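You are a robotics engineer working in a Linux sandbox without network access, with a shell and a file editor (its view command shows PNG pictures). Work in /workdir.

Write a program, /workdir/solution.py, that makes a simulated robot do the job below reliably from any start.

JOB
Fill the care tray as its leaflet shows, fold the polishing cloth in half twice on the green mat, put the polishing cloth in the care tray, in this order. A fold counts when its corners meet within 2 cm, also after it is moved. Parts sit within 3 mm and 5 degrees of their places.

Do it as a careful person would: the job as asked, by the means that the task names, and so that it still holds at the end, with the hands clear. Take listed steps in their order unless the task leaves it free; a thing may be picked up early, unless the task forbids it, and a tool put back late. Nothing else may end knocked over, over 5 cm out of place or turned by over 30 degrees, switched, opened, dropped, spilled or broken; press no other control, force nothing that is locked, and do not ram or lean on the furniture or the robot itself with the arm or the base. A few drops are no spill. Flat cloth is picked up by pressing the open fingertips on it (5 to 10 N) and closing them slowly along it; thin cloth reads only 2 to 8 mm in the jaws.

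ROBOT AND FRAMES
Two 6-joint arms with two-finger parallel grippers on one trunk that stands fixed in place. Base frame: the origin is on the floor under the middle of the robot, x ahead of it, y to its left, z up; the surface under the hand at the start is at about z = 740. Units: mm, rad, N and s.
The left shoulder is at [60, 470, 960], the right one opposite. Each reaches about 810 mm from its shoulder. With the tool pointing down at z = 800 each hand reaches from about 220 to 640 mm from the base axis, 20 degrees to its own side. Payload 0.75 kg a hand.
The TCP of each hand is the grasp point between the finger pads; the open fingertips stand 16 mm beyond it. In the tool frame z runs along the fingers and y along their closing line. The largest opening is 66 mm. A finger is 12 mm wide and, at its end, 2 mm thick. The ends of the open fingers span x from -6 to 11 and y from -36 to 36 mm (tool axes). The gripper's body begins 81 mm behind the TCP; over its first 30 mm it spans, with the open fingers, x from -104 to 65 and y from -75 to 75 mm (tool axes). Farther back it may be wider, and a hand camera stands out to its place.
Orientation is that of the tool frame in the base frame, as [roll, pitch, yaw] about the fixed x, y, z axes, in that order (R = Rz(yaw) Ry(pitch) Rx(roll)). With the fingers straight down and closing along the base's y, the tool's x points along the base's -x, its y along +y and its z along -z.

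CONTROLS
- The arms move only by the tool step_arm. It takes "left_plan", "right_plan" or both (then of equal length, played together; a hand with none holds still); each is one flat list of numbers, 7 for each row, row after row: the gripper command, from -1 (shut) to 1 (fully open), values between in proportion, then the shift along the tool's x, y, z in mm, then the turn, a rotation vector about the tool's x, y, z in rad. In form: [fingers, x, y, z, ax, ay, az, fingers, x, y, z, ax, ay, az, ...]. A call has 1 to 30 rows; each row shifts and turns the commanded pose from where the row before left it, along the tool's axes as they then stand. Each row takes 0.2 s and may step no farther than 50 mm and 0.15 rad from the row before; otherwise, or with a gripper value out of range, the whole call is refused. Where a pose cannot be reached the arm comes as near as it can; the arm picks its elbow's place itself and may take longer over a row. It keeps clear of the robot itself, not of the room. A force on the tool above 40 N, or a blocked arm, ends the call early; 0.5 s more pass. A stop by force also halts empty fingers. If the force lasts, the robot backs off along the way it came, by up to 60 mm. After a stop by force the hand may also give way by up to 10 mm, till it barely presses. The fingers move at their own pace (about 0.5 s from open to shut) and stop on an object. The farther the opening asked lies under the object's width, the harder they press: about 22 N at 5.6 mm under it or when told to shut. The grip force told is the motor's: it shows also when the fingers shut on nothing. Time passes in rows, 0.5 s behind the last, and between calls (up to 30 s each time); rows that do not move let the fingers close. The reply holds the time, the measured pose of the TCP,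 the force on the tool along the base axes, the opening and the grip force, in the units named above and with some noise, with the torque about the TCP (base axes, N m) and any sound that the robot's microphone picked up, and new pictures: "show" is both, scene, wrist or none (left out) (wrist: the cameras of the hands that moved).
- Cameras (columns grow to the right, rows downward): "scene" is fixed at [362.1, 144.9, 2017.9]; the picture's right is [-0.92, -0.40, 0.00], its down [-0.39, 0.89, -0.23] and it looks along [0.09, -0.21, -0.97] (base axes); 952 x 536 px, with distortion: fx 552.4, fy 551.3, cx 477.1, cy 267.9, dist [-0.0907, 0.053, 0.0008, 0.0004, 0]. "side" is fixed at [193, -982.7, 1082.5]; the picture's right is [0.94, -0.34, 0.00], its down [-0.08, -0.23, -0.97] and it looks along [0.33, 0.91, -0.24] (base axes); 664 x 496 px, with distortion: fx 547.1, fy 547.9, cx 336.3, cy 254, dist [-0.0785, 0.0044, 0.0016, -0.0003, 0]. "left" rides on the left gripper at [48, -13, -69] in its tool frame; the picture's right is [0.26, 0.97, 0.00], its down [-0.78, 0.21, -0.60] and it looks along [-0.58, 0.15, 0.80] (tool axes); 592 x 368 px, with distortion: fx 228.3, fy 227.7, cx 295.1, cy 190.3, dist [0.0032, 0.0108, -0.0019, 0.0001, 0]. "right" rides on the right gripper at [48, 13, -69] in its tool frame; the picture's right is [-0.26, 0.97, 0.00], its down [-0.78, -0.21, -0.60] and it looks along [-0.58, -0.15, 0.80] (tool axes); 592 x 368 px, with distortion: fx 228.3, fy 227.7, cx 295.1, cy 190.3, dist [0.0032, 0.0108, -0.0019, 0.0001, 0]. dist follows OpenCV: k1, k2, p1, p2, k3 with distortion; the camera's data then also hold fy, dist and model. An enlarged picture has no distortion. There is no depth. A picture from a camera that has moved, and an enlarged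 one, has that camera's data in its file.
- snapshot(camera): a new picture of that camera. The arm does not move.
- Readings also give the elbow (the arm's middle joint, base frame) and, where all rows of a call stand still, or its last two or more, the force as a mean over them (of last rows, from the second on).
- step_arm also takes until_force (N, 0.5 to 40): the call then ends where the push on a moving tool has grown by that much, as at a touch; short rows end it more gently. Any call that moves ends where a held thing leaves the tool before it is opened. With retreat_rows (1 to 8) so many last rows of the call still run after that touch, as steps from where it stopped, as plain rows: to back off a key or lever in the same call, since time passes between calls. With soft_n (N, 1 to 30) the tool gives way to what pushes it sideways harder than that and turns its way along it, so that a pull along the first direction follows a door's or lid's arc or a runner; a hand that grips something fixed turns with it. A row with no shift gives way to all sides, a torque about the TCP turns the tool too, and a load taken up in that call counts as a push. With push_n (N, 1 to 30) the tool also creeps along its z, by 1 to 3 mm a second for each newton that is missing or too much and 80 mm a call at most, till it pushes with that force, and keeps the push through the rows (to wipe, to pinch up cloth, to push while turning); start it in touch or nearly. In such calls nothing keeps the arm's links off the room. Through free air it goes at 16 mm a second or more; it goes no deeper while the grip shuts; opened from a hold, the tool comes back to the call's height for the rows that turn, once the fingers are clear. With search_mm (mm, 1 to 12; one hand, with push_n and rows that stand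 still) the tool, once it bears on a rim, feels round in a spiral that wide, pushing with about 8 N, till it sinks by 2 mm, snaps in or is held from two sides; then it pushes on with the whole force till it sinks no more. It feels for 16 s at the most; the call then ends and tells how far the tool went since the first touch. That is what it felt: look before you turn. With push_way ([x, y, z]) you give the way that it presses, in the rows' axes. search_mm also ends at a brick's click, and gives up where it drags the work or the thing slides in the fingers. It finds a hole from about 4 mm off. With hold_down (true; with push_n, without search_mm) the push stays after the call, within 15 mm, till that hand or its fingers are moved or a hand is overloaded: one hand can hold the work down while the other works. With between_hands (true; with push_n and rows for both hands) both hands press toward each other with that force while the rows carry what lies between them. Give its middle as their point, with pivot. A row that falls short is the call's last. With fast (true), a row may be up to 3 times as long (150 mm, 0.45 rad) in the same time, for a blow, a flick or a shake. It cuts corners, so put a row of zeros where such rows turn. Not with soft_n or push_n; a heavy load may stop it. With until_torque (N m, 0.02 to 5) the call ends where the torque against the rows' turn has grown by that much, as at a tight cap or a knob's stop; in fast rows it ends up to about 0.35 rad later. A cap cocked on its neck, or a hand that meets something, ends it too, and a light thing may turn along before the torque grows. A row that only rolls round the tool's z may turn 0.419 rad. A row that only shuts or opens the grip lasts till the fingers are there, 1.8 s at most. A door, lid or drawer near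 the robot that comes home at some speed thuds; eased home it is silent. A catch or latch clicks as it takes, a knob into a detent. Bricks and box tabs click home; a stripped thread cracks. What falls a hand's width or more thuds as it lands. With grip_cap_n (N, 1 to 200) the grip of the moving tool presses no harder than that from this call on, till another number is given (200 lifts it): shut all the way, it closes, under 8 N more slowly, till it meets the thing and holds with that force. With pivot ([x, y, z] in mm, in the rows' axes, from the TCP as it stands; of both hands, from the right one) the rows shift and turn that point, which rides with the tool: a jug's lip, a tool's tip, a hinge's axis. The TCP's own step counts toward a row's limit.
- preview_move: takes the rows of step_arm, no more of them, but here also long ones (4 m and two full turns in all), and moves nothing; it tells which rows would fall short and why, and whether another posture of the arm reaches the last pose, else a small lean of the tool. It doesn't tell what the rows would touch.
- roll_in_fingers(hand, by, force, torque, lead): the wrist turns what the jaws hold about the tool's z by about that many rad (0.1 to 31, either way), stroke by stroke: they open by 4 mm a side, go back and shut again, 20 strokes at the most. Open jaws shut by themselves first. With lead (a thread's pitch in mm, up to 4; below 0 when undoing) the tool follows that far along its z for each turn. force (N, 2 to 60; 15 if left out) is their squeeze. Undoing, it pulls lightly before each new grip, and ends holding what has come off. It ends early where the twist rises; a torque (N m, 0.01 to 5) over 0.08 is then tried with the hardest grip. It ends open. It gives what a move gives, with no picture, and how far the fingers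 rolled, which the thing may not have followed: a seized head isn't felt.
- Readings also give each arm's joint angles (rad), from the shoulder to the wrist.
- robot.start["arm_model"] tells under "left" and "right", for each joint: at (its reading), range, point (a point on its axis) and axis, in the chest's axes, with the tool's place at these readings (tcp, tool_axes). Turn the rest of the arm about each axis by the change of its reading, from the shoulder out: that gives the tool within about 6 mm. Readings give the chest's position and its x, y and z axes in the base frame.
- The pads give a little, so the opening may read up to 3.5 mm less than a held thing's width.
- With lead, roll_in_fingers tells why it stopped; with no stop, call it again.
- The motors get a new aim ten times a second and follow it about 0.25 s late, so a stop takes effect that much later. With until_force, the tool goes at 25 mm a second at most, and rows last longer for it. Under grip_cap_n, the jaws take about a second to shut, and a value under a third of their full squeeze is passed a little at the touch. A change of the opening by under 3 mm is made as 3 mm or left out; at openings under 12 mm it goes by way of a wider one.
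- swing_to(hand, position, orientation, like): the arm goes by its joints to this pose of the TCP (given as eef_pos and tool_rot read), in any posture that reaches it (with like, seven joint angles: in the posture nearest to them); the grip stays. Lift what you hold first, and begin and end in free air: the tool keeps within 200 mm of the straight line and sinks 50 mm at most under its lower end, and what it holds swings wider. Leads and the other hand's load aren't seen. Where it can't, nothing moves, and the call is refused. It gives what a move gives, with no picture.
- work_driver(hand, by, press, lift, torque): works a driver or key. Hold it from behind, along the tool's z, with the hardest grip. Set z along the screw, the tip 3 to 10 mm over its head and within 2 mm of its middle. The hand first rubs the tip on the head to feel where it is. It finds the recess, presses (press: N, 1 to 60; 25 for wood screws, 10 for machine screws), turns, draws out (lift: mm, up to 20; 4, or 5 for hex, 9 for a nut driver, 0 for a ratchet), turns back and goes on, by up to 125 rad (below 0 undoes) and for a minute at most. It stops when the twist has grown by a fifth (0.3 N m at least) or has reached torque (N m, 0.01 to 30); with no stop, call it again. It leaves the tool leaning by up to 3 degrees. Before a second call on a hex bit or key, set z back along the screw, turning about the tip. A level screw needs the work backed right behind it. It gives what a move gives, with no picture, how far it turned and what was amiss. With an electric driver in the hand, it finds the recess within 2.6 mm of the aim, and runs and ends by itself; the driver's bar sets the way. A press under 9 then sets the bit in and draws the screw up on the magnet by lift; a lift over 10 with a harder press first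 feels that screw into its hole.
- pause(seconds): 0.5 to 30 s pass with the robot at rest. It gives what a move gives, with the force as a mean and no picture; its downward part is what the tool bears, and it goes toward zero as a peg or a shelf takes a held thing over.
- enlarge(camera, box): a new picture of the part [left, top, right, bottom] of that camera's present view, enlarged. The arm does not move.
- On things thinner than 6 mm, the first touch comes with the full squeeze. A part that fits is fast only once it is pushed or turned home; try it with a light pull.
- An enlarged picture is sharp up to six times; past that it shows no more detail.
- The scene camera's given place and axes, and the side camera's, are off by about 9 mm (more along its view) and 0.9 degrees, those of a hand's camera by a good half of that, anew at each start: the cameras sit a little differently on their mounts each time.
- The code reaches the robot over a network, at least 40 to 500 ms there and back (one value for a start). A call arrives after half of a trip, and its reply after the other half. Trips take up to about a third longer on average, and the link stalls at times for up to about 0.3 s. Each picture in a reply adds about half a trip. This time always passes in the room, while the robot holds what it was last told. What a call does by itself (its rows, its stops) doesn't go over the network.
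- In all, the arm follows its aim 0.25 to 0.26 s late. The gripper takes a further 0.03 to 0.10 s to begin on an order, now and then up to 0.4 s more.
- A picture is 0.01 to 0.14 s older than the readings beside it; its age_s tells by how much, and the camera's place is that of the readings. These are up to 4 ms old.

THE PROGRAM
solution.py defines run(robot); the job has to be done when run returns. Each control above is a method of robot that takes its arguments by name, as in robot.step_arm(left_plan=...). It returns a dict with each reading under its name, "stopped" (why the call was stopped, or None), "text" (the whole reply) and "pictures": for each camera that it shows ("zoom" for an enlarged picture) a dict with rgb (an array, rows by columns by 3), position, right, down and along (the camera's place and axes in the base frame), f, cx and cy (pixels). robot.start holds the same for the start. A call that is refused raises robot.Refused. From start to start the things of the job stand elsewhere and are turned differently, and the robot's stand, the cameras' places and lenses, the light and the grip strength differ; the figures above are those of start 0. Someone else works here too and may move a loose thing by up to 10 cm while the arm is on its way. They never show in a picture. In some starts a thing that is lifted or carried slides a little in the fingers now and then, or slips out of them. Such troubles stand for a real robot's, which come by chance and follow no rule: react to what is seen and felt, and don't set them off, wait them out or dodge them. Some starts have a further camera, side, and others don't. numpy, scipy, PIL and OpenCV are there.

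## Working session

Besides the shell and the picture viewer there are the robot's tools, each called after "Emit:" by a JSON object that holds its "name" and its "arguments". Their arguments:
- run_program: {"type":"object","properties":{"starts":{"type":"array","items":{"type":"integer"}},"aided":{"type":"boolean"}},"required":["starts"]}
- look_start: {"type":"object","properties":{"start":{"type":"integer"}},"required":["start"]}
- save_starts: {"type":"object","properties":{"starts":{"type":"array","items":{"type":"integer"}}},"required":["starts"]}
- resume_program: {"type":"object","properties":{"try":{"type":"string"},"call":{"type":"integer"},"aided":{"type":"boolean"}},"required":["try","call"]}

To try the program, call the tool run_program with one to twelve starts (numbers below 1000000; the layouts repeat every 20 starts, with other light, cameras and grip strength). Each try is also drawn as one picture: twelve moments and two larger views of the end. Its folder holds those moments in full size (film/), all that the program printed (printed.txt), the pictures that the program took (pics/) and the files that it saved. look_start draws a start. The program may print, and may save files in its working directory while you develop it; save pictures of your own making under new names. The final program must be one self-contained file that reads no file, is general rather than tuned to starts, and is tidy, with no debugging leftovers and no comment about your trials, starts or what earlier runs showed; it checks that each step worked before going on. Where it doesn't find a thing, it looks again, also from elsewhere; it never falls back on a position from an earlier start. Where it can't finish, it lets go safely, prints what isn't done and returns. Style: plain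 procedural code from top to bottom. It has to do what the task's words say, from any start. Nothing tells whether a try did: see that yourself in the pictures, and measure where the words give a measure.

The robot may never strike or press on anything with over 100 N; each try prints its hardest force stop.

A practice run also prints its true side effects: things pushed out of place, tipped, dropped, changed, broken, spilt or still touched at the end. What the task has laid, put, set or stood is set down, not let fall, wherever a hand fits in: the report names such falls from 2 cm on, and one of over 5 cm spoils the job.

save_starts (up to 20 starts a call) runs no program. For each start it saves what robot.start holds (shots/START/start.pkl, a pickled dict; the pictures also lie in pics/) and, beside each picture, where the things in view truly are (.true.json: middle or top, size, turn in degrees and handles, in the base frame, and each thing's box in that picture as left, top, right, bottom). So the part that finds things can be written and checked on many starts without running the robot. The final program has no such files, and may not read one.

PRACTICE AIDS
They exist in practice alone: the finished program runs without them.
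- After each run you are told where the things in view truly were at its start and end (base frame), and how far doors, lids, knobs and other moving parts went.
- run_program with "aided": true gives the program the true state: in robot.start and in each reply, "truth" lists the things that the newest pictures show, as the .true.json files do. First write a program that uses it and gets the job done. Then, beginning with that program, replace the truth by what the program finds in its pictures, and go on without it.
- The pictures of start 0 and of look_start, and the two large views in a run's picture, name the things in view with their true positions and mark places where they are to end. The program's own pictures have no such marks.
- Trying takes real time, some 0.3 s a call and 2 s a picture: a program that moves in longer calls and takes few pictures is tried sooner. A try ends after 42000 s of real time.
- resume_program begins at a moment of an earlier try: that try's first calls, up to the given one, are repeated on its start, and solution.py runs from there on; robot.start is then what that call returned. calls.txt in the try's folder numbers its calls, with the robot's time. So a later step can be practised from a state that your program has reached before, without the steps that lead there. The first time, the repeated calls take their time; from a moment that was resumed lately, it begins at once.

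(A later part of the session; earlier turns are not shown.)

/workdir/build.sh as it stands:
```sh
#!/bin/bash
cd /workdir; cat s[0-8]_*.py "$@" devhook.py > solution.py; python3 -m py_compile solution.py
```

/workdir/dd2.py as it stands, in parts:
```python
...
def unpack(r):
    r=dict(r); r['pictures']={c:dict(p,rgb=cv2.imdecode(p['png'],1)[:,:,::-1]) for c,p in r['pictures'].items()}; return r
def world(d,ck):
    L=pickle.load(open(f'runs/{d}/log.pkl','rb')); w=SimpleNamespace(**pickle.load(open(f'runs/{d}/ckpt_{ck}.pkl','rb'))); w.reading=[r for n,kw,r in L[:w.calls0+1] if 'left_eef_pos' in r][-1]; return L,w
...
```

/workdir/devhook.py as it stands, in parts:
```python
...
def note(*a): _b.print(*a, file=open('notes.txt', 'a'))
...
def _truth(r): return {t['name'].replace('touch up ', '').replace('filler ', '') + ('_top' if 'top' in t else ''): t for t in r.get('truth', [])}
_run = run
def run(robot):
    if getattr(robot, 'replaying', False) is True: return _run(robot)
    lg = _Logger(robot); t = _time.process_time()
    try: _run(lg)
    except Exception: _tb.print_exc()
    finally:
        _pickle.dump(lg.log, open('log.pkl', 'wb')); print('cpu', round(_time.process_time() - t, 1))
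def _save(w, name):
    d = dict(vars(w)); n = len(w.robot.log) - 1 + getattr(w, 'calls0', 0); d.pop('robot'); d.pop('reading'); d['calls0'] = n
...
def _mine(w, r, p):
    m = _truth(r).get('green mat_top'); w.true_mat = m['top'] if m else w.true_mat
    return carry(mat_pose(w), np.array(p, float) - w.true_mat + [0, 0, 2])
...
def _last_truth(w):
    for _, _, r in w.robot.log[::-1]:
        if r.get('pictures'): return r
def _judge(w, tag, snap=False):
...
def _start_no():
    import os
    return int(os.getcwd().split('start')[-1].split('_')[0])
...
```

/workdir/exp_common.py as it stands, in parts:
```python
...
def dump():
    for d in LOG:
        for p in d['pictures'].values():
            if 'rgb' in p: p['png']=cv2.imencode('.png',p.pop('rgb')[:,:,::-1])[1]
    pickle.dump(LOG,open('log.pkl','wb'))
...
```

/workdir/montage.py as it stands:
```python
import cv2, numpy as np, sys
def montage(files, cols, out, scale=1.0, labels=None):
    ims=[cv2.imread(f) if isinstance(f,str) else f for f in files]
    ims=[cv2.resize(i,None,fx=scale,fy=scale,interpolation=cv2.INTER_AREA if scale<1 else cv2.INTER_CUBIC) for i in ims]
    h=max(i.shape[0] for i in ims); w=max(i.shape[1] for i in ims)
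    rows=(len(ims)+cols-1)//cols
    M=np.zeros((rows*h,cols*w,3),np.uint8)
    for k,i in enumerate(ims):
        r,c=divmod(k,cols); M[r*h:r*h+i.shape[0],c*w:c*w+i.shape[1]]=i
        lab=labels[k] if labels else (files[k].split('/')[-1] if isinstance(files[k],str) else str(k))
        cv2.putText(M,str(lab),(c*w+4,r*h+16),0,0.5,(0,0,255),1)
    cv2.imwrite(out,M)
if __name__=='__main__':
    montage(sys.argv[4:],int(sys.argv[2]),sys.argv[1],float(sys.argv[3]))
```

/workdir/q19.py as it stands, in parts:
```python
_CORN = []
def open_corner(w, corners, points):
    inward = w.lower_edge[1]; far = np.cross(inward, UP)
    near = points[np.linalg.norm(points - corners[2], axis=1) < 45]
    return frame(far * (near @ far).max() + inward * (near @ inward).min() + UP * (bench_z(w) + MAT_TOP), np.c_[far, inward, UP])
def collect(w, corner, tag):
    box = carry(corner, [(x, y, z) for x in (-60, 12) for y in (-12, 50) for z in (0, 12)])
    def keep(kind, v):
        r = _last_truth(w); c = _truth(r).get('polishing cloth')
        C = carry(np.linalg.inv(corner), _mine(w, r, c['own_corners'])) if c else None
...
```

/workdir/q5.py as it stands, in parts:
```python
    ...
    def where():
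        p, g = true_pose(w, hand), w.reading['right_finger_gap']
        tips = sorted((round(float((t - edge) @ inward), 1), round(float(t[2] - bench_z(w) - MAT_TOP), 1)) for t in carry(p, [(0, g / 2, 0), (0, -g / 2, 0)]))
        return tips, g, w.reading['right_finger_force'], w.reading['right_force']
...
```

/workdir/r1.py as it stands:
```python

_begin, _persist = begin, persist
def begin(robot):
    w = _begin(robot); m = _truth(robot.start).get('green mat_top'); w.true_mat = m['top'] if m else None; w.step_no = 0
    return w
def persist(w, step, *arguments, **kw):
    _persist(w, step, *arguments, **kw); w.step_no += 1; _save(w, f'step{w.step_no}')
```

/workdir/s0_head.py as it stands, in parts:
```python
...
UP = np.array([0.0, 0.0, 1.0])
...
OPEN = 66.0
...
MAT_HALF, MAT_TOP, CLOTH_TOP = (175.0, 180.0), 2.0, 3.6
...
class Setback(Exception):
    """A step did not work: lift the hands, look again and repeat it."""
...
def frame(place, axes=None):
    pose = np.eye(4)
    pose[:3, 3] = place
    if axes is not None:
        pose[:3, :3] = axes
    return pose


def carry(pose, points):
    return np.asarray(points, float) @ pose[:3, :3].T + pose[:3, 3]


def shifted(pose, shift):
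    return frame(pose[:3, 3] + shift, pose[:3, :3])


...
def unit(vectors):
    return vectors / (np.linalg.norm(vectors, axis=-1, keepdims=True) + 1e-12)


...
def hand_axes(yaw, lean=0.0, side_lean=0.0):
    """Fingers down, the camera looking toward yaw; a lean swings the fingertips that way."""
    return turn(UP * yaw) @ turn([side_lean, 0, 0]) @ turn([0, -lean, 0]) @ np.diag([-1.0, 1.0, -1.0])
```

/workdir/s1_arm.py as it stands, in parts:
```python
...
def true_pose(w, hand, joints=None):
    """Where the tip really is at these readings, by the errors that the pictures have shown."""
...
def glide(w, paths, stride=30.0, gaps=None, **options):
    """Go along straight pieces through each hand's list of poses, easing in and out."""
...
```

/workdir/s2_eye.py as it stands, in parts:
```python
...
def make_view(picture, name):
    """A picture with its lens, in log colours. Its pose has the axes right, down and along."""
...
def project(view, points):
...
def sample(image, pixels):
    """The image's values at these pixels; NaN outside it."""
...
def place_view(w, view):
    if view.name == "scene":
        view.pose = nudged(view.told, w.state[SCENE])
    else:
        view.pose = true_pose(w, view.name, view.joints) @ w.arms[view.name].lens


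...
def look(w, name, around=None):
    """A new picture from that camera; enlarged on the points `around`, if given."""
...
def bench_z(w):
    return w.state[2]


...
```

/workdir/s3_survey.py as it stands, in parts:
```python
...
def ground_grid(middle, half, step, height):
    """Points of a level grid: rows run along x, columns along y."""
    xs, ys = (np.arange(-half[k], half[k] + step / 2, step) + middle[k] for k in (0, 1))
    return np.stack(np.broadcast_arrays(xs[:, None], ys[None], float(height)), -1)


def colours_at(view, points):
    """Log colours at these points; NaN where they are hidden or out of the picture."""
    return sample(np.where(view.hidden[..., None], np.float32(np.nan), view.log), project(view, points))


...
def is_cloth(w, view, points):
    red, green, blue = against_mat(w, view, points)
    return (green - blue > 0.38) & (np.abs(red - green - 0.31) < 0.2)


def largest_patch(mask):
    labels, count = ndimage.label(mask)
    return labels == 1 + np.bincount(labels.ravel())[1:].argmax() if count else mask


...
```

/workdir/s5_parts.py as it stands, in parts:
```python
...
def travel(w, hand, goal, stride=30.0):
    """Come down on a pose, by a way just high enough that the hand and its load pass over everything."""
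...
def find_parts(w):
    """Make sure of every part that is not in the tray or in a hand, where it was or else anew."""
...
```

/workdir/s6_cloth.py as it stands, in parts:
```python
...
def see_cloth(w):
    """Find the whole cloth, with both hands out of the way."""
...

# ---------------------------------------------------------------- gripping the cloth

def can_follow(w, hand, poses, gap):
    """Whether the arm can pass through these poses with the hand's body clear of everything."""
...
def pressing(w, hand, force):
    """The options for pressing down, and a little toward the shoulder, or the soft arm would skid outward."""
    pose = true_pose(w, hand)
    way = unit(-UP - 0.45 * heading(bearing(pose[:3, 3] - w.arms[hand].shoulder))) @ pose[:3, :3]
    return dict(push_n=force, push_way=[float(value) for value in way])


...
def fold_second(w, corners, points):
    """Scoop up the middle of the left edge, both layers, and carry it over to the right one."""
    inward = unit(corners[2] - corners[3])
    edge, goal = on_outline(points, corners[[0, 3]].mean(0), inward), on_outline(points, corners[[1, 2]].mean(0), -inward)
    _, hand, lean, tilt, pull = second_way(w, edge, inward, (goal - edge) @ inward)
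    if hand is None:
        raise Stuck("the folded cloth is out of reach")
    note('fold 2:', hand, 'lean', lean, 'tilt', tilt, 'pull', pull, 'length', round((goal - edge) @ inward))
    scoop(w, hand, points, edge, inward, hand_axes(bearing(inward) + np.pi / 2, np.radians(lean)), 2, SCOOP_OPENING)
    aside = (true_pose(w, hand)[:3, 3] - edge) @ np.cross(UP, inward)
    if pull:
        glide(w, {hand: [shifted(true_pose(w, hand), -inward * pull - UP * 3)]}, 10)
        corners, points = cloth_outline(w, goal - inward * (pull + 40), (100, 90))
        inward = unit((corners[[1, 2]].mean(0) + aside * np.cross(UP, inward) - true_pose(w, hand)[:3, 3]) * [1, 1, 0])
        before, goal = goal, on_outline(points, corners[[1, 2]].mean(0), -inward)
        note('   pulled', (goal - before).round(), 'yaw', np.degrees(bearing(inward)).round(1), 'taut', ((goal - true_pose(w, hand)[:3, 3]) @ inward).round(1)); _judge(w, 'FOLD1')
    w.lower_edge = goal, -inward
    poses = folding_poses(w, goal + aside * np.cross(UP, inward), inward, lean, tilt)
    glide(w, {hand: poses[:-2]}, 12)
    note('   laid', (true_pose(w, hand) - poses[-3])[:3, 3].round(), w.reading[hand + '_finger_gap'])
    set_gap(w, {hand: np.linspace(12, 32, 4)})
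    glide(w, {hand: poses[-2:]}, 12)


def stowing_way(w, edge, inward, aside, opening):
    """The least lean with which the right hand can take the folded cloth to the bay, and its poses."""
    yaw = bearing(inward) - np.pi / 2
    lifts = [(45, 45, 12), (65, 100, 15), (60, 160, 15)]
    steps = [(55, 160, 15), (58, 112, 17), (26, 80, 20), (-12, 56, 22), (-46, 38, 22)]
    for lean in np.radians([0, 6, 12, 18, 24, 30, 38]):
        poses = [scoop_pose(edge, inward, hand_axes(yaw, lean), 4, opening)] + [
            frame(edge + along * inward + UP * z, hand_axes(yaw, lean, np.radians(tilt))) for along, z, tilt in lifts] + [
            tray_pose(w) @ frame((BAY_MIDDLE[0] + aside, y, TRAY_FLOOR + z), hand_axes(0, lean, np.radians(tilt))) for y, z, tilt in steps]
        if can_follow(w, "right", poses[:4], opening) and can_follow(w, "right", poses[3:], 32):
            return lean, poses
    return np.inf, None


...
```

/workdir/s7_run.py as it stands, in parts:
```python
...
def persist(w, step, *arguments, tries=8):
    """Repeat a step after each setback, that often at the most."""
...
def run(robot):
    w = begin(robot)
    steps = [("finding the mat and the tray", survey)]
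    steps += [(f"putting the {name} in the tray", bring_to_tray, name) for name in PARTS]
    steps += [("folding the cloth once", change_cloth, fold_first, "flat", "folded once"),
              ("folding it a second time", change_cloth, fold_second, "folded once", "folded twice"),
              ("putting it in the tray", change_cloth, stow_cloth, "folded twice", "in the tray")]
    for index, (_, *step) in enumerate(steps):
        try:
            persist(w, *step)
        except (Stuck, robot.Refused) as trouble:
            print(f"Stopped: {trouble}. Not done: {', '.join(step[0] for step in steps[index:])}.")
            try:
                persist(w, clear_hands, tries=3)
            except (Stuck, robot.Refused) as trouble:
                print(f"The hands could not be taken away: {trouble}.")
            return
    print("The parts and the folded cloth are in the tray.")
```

```bash
cd /workdir && python3 - <<'E'
s=open('s6_cloth.py').read()
s=s.replace('''# ---------------------------------------------------------------- gripping the cloth
''','''def open_corner(w, corners, points, inward):
    """A frame on the mat at the cloth's far right corner, with x pointing away along its right edge and y inward."""
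    far, near = np.cross(inward, UP), points[np.linalg.norm(points - corners[2], axis=1) < 45]
    return frame(far * (near @ far).max() + inward * (near @ inward).min() + UP * (bench_z(w) + MAT_TOP), np.c_[far, inward, UP])


def read_layers(w, view, corner):
    """Seen from outside, each layer's hem is a step from dark to bright, and the top layer's is the innermost.

    Returns the top layer's corner, and how far inward the next hem lies, both from the outermost corner."""
    local = ground_grid((-18, 20), (32, 36), 0.25, 5)
    xs, ys, grid = local[:, 0, 0], local[0, :, 1], carry(corner, local)
    cloth = largest_patch(ndimage.binary_opening(is_cloth(w, view, grid), iterations=4))
    shade = np.nan_to_num(colours_at(view, grid)[..., :2].mean(-1))
    sharp, soft = (ndimage.gaussian_filter(shade, (4, width), order=(0, 1)) for width in (1.6, 8))
    labels, _ = ndimage.label((sharp - soft > 0.01) & ndimage.binary_dilation(cloth, iterations=5))
    hems = np.isin(labels, [label for label, (rows, _) in enumerate(ndimage.find_objects(labels), 1) if np.ptp(xs[rows]) > 12])
    innermost = np.where(hems, ys, -99).max(1)
    end = np.argmax(np.r_[(np.diff(innermost) < -2) & (xs[1:] > -30), True]) - 4
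    if innermost[end] == -99 or cloth[-1].any() or cloth[:, 0].any():
        raise Setback("the cloth's corner is not where it was")
    outermost = np.array([xs[cloth.any(1)].max(), ys[cloth[xs > -25].any(0)].min()])
    second = ys[hems[end - 20] & (ys < innermost[end - 20] - 3.5)].max(initial=outermost[1])
    return (xs[end], innermost[end] - 2.7) - outermost, max(0, second - 1.5 - outermost[1])


# ---------------------------------------------------------------- gripping the cloth
''')
s=s.replace('''    w.lower_edge = goal, -inward
''','''    w.lower_edge, w.lower_corner = (goal, -inward), open_corner(w, corners, points, -inward)[:3, 3]
''')
s=s.replace('''def stowing_way(w, edge, inward, aside, opening):''','''def leaning_to_reach(w, base, spot, yaw):
    """The least leaning pose in which the right hand reaches this spot of the frame `base`."""
    for lean in np.radians(np.arange(0, 43, 6)):
        pose = base @ frame(spot, hand_axes(yaw, lean))
        if can_follow(w, "right", [pose, shifted(pose, UP * 30)], w.arms["right"].gap):
            return pose
    raise Setback("the cloth's corner is out of reach")


def drag(w, spot, shift, corner):
    """Slide the upper layers over the lower ones, under the shut fingertips of the right hand."""
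    hand = "right"
    w.arms[hand].gap = 0.0
    pose = leaning_to_reach(w, corner, spot, 0)
    travel(w, hand, shifted(pose, UP * 22))
    glide(w, {hand: [shifted(pose, UP * 14)]}, 4)
    glide(w, {hand: [pose]}, 3, until_force=3)
    first = true_pose(w, hand)
    goal = true_pose(w, hand)[:3, 3] + shift
    for _ in range(3):
        rest = (goal - true_pose(w, hand)[:3, 3]) * [1, 1, 0]
        if rest @ unit(shift) < 2.5:
            break
        glide(w, {hand: [shifted(true_pose(w, hand), rest + 4 * unit(rest) + 2 * corner[:3, 0])]}, 3, **pressing(w, hand, 2.0))
        note('   drawn', (shift @ corner[:3, :2]).round(), ((true_pose(w, hand) - first)[:3, 3] @ corner[:3, :3]).round(1), 'z', round(first[2, 3] - corner[2, 3], 1))
    glide(w, {hand: [shifted(true_pose(w, hand), UP * 30)]}, 8)


def square_cloth(w):
    """Look at the four corners from close by. If they lie apart, slide the upper two toward the lower two."""
    for attempt in range(4):
        corner = open_corner(w, *see_cloth(w), w.lower_edge[1])
        if attempt: _judge(w, f'FOLD2 sq{attempt}')
        slid, overhang, _ = carry(np.linalg.inv(corner), w.lower_corner)
        lower = 2 + (max(0, overhang) if abs(slid) < 8 and overhang < 35 else 0)
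        w.arms["right"].gap = OPEN
        travel(w, "right", leaning_to_reach(w, corner, (-22, 15, 50), np.pi / 2))
        view = look(w, "right", carry(corner, [(x, y, z) for x in (-60, 14) for y in (-16, 56) for z in (0, 12)]))
        _keep_corner(w, view, corner, attempt)
        top, second = read_layers(w, view, corner)
        shift = np.array([-4 - top[0], lower - (top[1] + second) / 2, 0])
        apart = np.hypot(0.7 * shift[0], max(top[1] - lower + 2, lower - second))
        note('   layers', top, round(second, 1), 'lower', round(lower, 1), 'slid', round(slid, 1), 'shift', shift[:2].round(), 'apart', round(apart, 1))
        if apart < 11.5 or np.linalg.norm(shift) < 3.5 or attempt == 3:
            break
        drag(w, (top[0] - 28, top[1] + 25, 0), corner[:3, :3] @ shift, corner)
    if np.hypot(top[0], max(top[1], lower)) > 20:
        print("The cloth's corners could not be brought within 2 cm of each other.")


def stowing_way(w, edge, inward, aside, opening):''')
open('s6_cloth.py','w').write(s)
s=open('s7_run.py').read()
s=s.replace('''              ("putting it in the tray"''','''              ("squaring its corners", square_cloth),
              ("putting it in the tray"''')
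open('s7_run.py','w').write(s)
open('devhook.py','a').write('''
_CORN = []
def _keep_corner(w, v, corner, tag):
    r = _last_truth(w); c = _truth(r).get('polishing cloth') if r else None
    C = carry(np.linalg.inv(corner), _mine(w, r, c['own_corners'])) if c else None
    _CORN.append(dict(tag=tag, kind='y90', corner=corner, pose=v.pose, focal=v.focal, centre=v.centre, png=cv2.imencode('.png', v.rgb)[1], hidden=np.packbits(v.hidden), cast=w.casts[v.name], C=C))
    _pickle.dump(_CORN, open('corn.pkl', 'wb'))
    if c: note('   corner', C[:, :2].round().astype(int).tolist(), 'abs FR', (carry(corner, C[2]) - w.lower_corner).round()[:2])
''')
open('q20.py','w').write('''def run(robot):
    w = begin(robot); persist(w, survey)
    find_parts(w); w.step_no = 8
    persist(w, change_cloth, fold_first, "flat", "folded once")
    persist(w, change_cloth, fold_second, "folded once", "folded twice")
    persist(w, square_cloth)
    persist(w, change_cloth, stow_cloth, "folded twice", "in the tray")
''')
E
cat ss.sh nn.sh; cat r1.py q20.py > q20full.py; ./build.sh q20full.py
```

```text
#!/bin/bash
# cloth summary incl. closing details
cd /workdir; ./nn.sh 'FOLD|fold 2:|closed|weak|shut [0-9]|swept|lifted|BAY|!! [0-9]|SETBACK|overhang' $1 | grep -v "raise\|run_path" | sed -E 's/ top [0-9.]+//; s/from FR: //; s/ length [0-9]+//; s/!! [0-9]+ stopped in row ([0-9]+).*left the tool.*/STOP\1/; s/swept \[(.*)\] \[(.*)\] (.*)/sw[\1|\2]/; s/(FOLD1) gaps ([0-9]+ [0-9]+).*/F1 \2/; s/, /,/g; s/  +/ /g; s/fold 2: (.).* lean ([0-9]+) tilt (.*) pull (.*)/\1(\2,\3,\4)/; s/carry: lean ([0-9]+).0 overhang/carry\1 oh/; s/closed /c/; s/shut /s/; s/lifted /l/; s/SETBACK .*/SETBACK/; s/worst //' | tr '\n' ' ' | sed -E 's/== runs\/[0-9]+_start/\n/g; s/ (FOLD2 [0-9]|carry)/\n      \1/g; s/  +/ /g'; echo
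#!/bin/bash
# notes of the newest run (all its starts), filtered by an optional pattern
cd /workdir; n=$(ls runs | tail -1 | cut -d_ -f1); for d in runs/${2:-$n}_*; do echo "== $d"; grep -E "${1:-.}" $d/notes.txt | cut -c1-190; grep -E "Error|Stuck|Setback|not done" $d/printed.txt | cut -c1-160; done
```

Emit:
{"name": "run_program", "arguments": {"starts": [207], "aided": true}}

```text
start 207: the program ran to its end; ended at 345 s after 152 calls; force stops 0; side effects: none; picture: runs/091_start207/film.png
truly, at the start (base frame, mm): polish tin middle [297.0, 352.0, 758.0], turned -122.0 degrees; oil bottle middle [494.0, 353.0, 784.0], turned -66.0 degrees; wax brush middle [674.0, 273.0, 781.0], turned -173.0 degrees; beech touch up pen middle [450.0, 270.0, 792.0], turned -90.0 degrees; white touch up pen middle [450.0, 350.0, 792.0], turned -90.0 degrees; beech filler stick middle [375.0, 408.0, 770.0], turned 78.0 degrees; white filler stick middle [296.0, 229.0, 770.0], turned 102.0 degrees; polishing cloth middle [425.0, 51.0, 744.0], its own corners [[266.0, 169.0, 743.0], [299.0, -107.0, 743.0], [582.0, -59.0, 743.0], [553.0, 196.0, 743.0]], 94% lying open; green mat top [420.0, 35.0, 742.0], turned -90.0 degrees; care tray top [476.0, -270.0, 744.0], turned -90.0 degrees; care tray middle [420.0, -270.0, 755.0], turned -90.0 degrees; small drawer box middle [520.0, 630.0, 762.0], turned -90.0 degrees; care kit leaflet middle [772.0, -83.0, 873.0], turned -79.0 degrees
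truly, at the end (base frame, mm): polish tin middle [297.0, 352.0, 758.0], turned -122.0 degrees; oil bottle middle [494.0, 353.0, 784.0], turned -66.0 degrees; wax brush middle [674.0, 273.0, 781.0], turned -173.0 degrees; beech touch up pen middle [450.0, 270.0, 792.0], turned -90.0 degrees; white touch up pen middle [450.0, 350.0, 792.0], turned -90.0 degrees; beech filler stick middle [375.0, 408.0, 770.0], turned 78.0 degrees; white filler stick middle [296.0, 229.0, 770.0], turned 102.0 degrees; polishing cloth middle [471.0, -293.0, 750.0], its own corners [[543.0, -357.0, 754.0], [530.0, -355.0, 745.0], [542.0, -350.0, 747.0], [536.0, -369.0, 756.0]], 26% lying open; green mat top [420.0, 35.0, 742.0], turned -90.0 degrees; care tray top [476.0, -270.0, 744.0], turned -90.0 degrees; riser side middle [315.0, -580.0, 780.0], turned 90.0 degrees; riser divider middle [385.0, -580.0, 780.0], turned 90.0 degrees; riser side middle [455.0, -580.0, 780.0], turned 90.0 degrees; small drawer box middle [520.0, 630.0, 762.0], turned -90.0 degrees; care tray middle [420.0, -270.0, 755.0], turned -90.0 degrees; riser back middle [615.0, -660.0, 780.0], turned -90.0 degrees
cpu 13.4
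```

```bash
cd /workdir && ./nn.sh 'FOLD|layers|corner|drawn|BAY|SETBACK|swept|shut|lifted|overhang' 091
```

```text
== runs/091_start207
   shut 2.2 27
   shut 1.9 32
FOLD1 gaps 2 2 [-2, 1, -1] [-1, 0, -2] top 750.0
   swept [33.9 39. ] [1.8 3.4] 10.2
   shut 3.2 12
   lifted 3.2 12
FOLD2 worst 28 from FR: NR [-1, -3, -2] NL [-22, -8, 11] FL [-15, -23, 4] top 764.0
   corner [[-21, 16], [-1, 21], [0, 24], [-14, 1]] abs FR [-1.  5.]
   layers [-20.5   16.55] 0.2 lower 21.1 slid 1.0 shift [16. 13.] apart 23.9
   drawn [16. 13.] [17.3 16.3  0.1] z 6.0
FOLD2 sq1 worst 20 from FR: NR [-13, -15, -1] NL [-13, -1, 11] FL [-5, -16, 5] top 770.0
   corner [[-13, 17], [-13, 3], [0, 18], [-5, 2]] abs FR [12. 17.]
   layers [-11.25  17.3 ] 0 lower 2 slid -11.1 shift [ 7. -7.] apart 18.0
   drawn [ 7. -7.] [ 1.7 -1.7  0.4] z 5.7
   drawn [ 7. -7.] [12.  -9.1  0.6] z 5.7
FOLD2 sq2 worst 21 from FR: NR [-15, -14, 0] NL [-4, -1, 12] FL [-1, -16, 6] top 766.0
   corner [[-4, 18], [-15, 5], [0, 19], [-1, 3]] abs FR [22. 11.]
   layers [-2.25 17.55] 0 lower 2 slid -21.8 shift [-2. -7.] apart 17.6
   drawn [-2. -7.] [-2.5 -4.1  0.1] z 6.4
FOLD2 sq3 worst 24 from FR: NR [-15, -15, -1] NL [-9, -10, 13] FL [-6, -23, 4] top 767.0
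   corner [[-8, 14], [-14, 9], [1, 25], [-5, 1]] abs FR [22. 11.]
   layers [-5.25 15.05] 0 lower 2 slid -20.2 shift [ 1. -6.] apart 15.1
carry: lean 0.0 overhang 11.3
   swept [25.4 37.8] [4.7 8.3] 1.5
   shut 6.3 22
   lifted 6.1 22
BAY worst 22 from FR: NR [-12, -5, -2] NL [1, -7, 7] FL [-6, -19, 9] top 765.0
```

```bash
cd /workdir && cat > d50.py <<'E'
from dd2 import *
# d50.py run_start... : rectified scene pictures of the cloth, from a given checkpoint on
ims=[]
ck=sys.argv[1]; n=int(sys.argv[2])
for d in sys.argv[3:]:
    L,w=world(d,ck); k0=w.calls0
    ks=[k for k in range(k0,-1,-1) if L[k][0]=='enlarge' and L[k][1]['camera']=='scene'][:n][::-1]
    for k in ks:
        v=make_view(unpack(L[k][2])['pictures']['zoom'],'scene'); place_view(w,v)
        e=w.lower_edge[0]; g=ground_grid(e+(0,75,0),(105,115),.7,bench_z(w)+5)
        im=np.nan_to_num(sample(v.rgb,project(v,g)))[::-1,::-1]; m=np.median(im[120:180,130:190].mean(-1)); im=np.clip((im-m)*1.6+140,0,255).astype(np.uint8)[...,::-1].copy()
        cv2.putText(im,f"{d[-3:]} {k}",(30,14),0,.45,(255,255,255),1); ims.append(im)
montage(ims,4,'v/a.png')
E
python3 d50.py step10 1 091_start207 090_start207 090_start209 090_start211 090_start213 090_start202 090_start205 090_start208
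```

```text
(no output)
```

View /workdir/v/a.png

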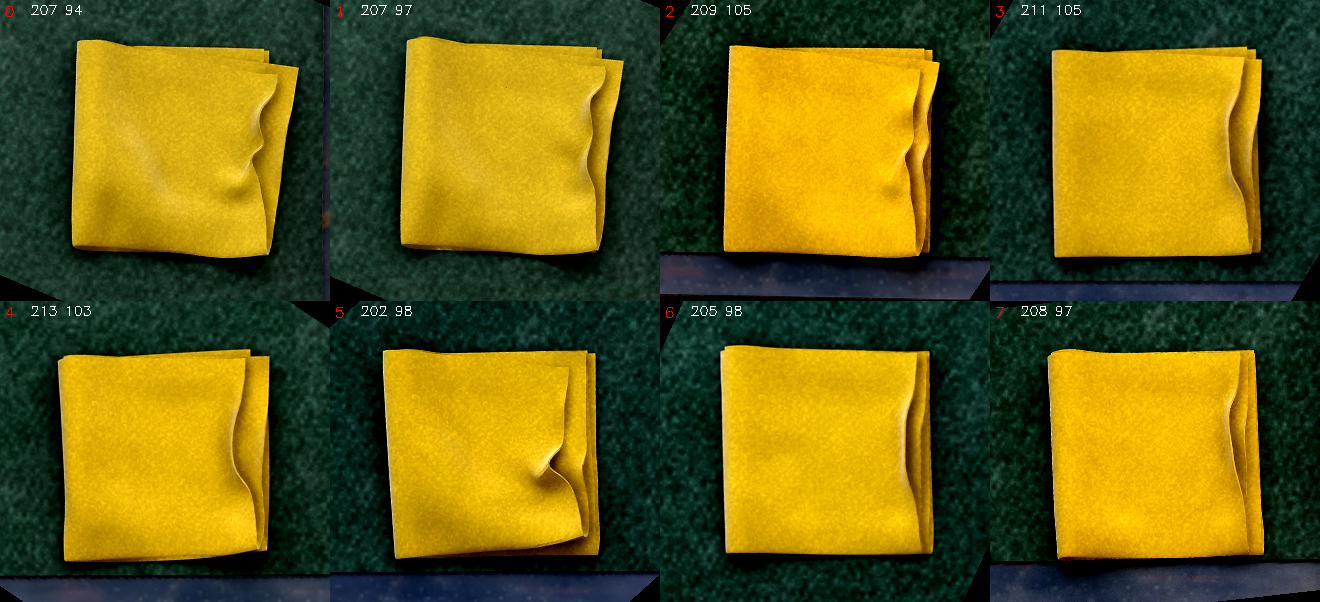

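```bash
cd /workdir && python3 - <<'E'
s=open('s6_cloth.py').read()
s=s.replace('''    glide(w, {hand: poses[:-2]}, 12)
''','''    _lay(w, hand, poses, inward) if '_lay' in globals() else glide(w, {hand: poses[:-2]}, 12)
''')
open('s6_cloth.py','w').write(s)
open('q21.py','w').write('''def _lay(w, hand, poses, inward):
    far = np.cross(UP, inward); end = poses[4]
    at = lambda x, back, z: shifted(end, far * x - inward * back + UP * z)
    V = dict(A=[poses[3], end],
             B=[shifted(poses[3], far * 18), at(18, 0, 0), end],
             C=[poses[3], at(0, 32, 6), end],
             D=[shifted(poses[3], far * 18), at(18, 22, 4), end])
    order = 'ABCD'; k = _start_no() % 4; order = order[k:] + order[:k]
    glide(w, {hand: poses[:3]}, 12)
    for n, name in enumerate(order):
        if n: glide(w, {hand: [poses[3], poses[2]]}, 12)
        glide(w, {hand: V[name]}, 12)
        note('TRY', name, (true_pose(w, hand) - end)[:2, 3].round(), w.reading[hand + '_finger_gap']); _judge(w, 'LAID', True)
def run(robot):
    w = begin(robot); persist(w, survey)
    find_parts(w); w.step_no = 8
    persist(w, change_cloth, fold_first, "flat", "folded once")
    persist(w, change_cloth, fold_second, "folded once", "folded twice")
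''')
E
cat r1.py q21.py > q21full.py; ./build.sh q21full.py
```

```text
(no output)
```

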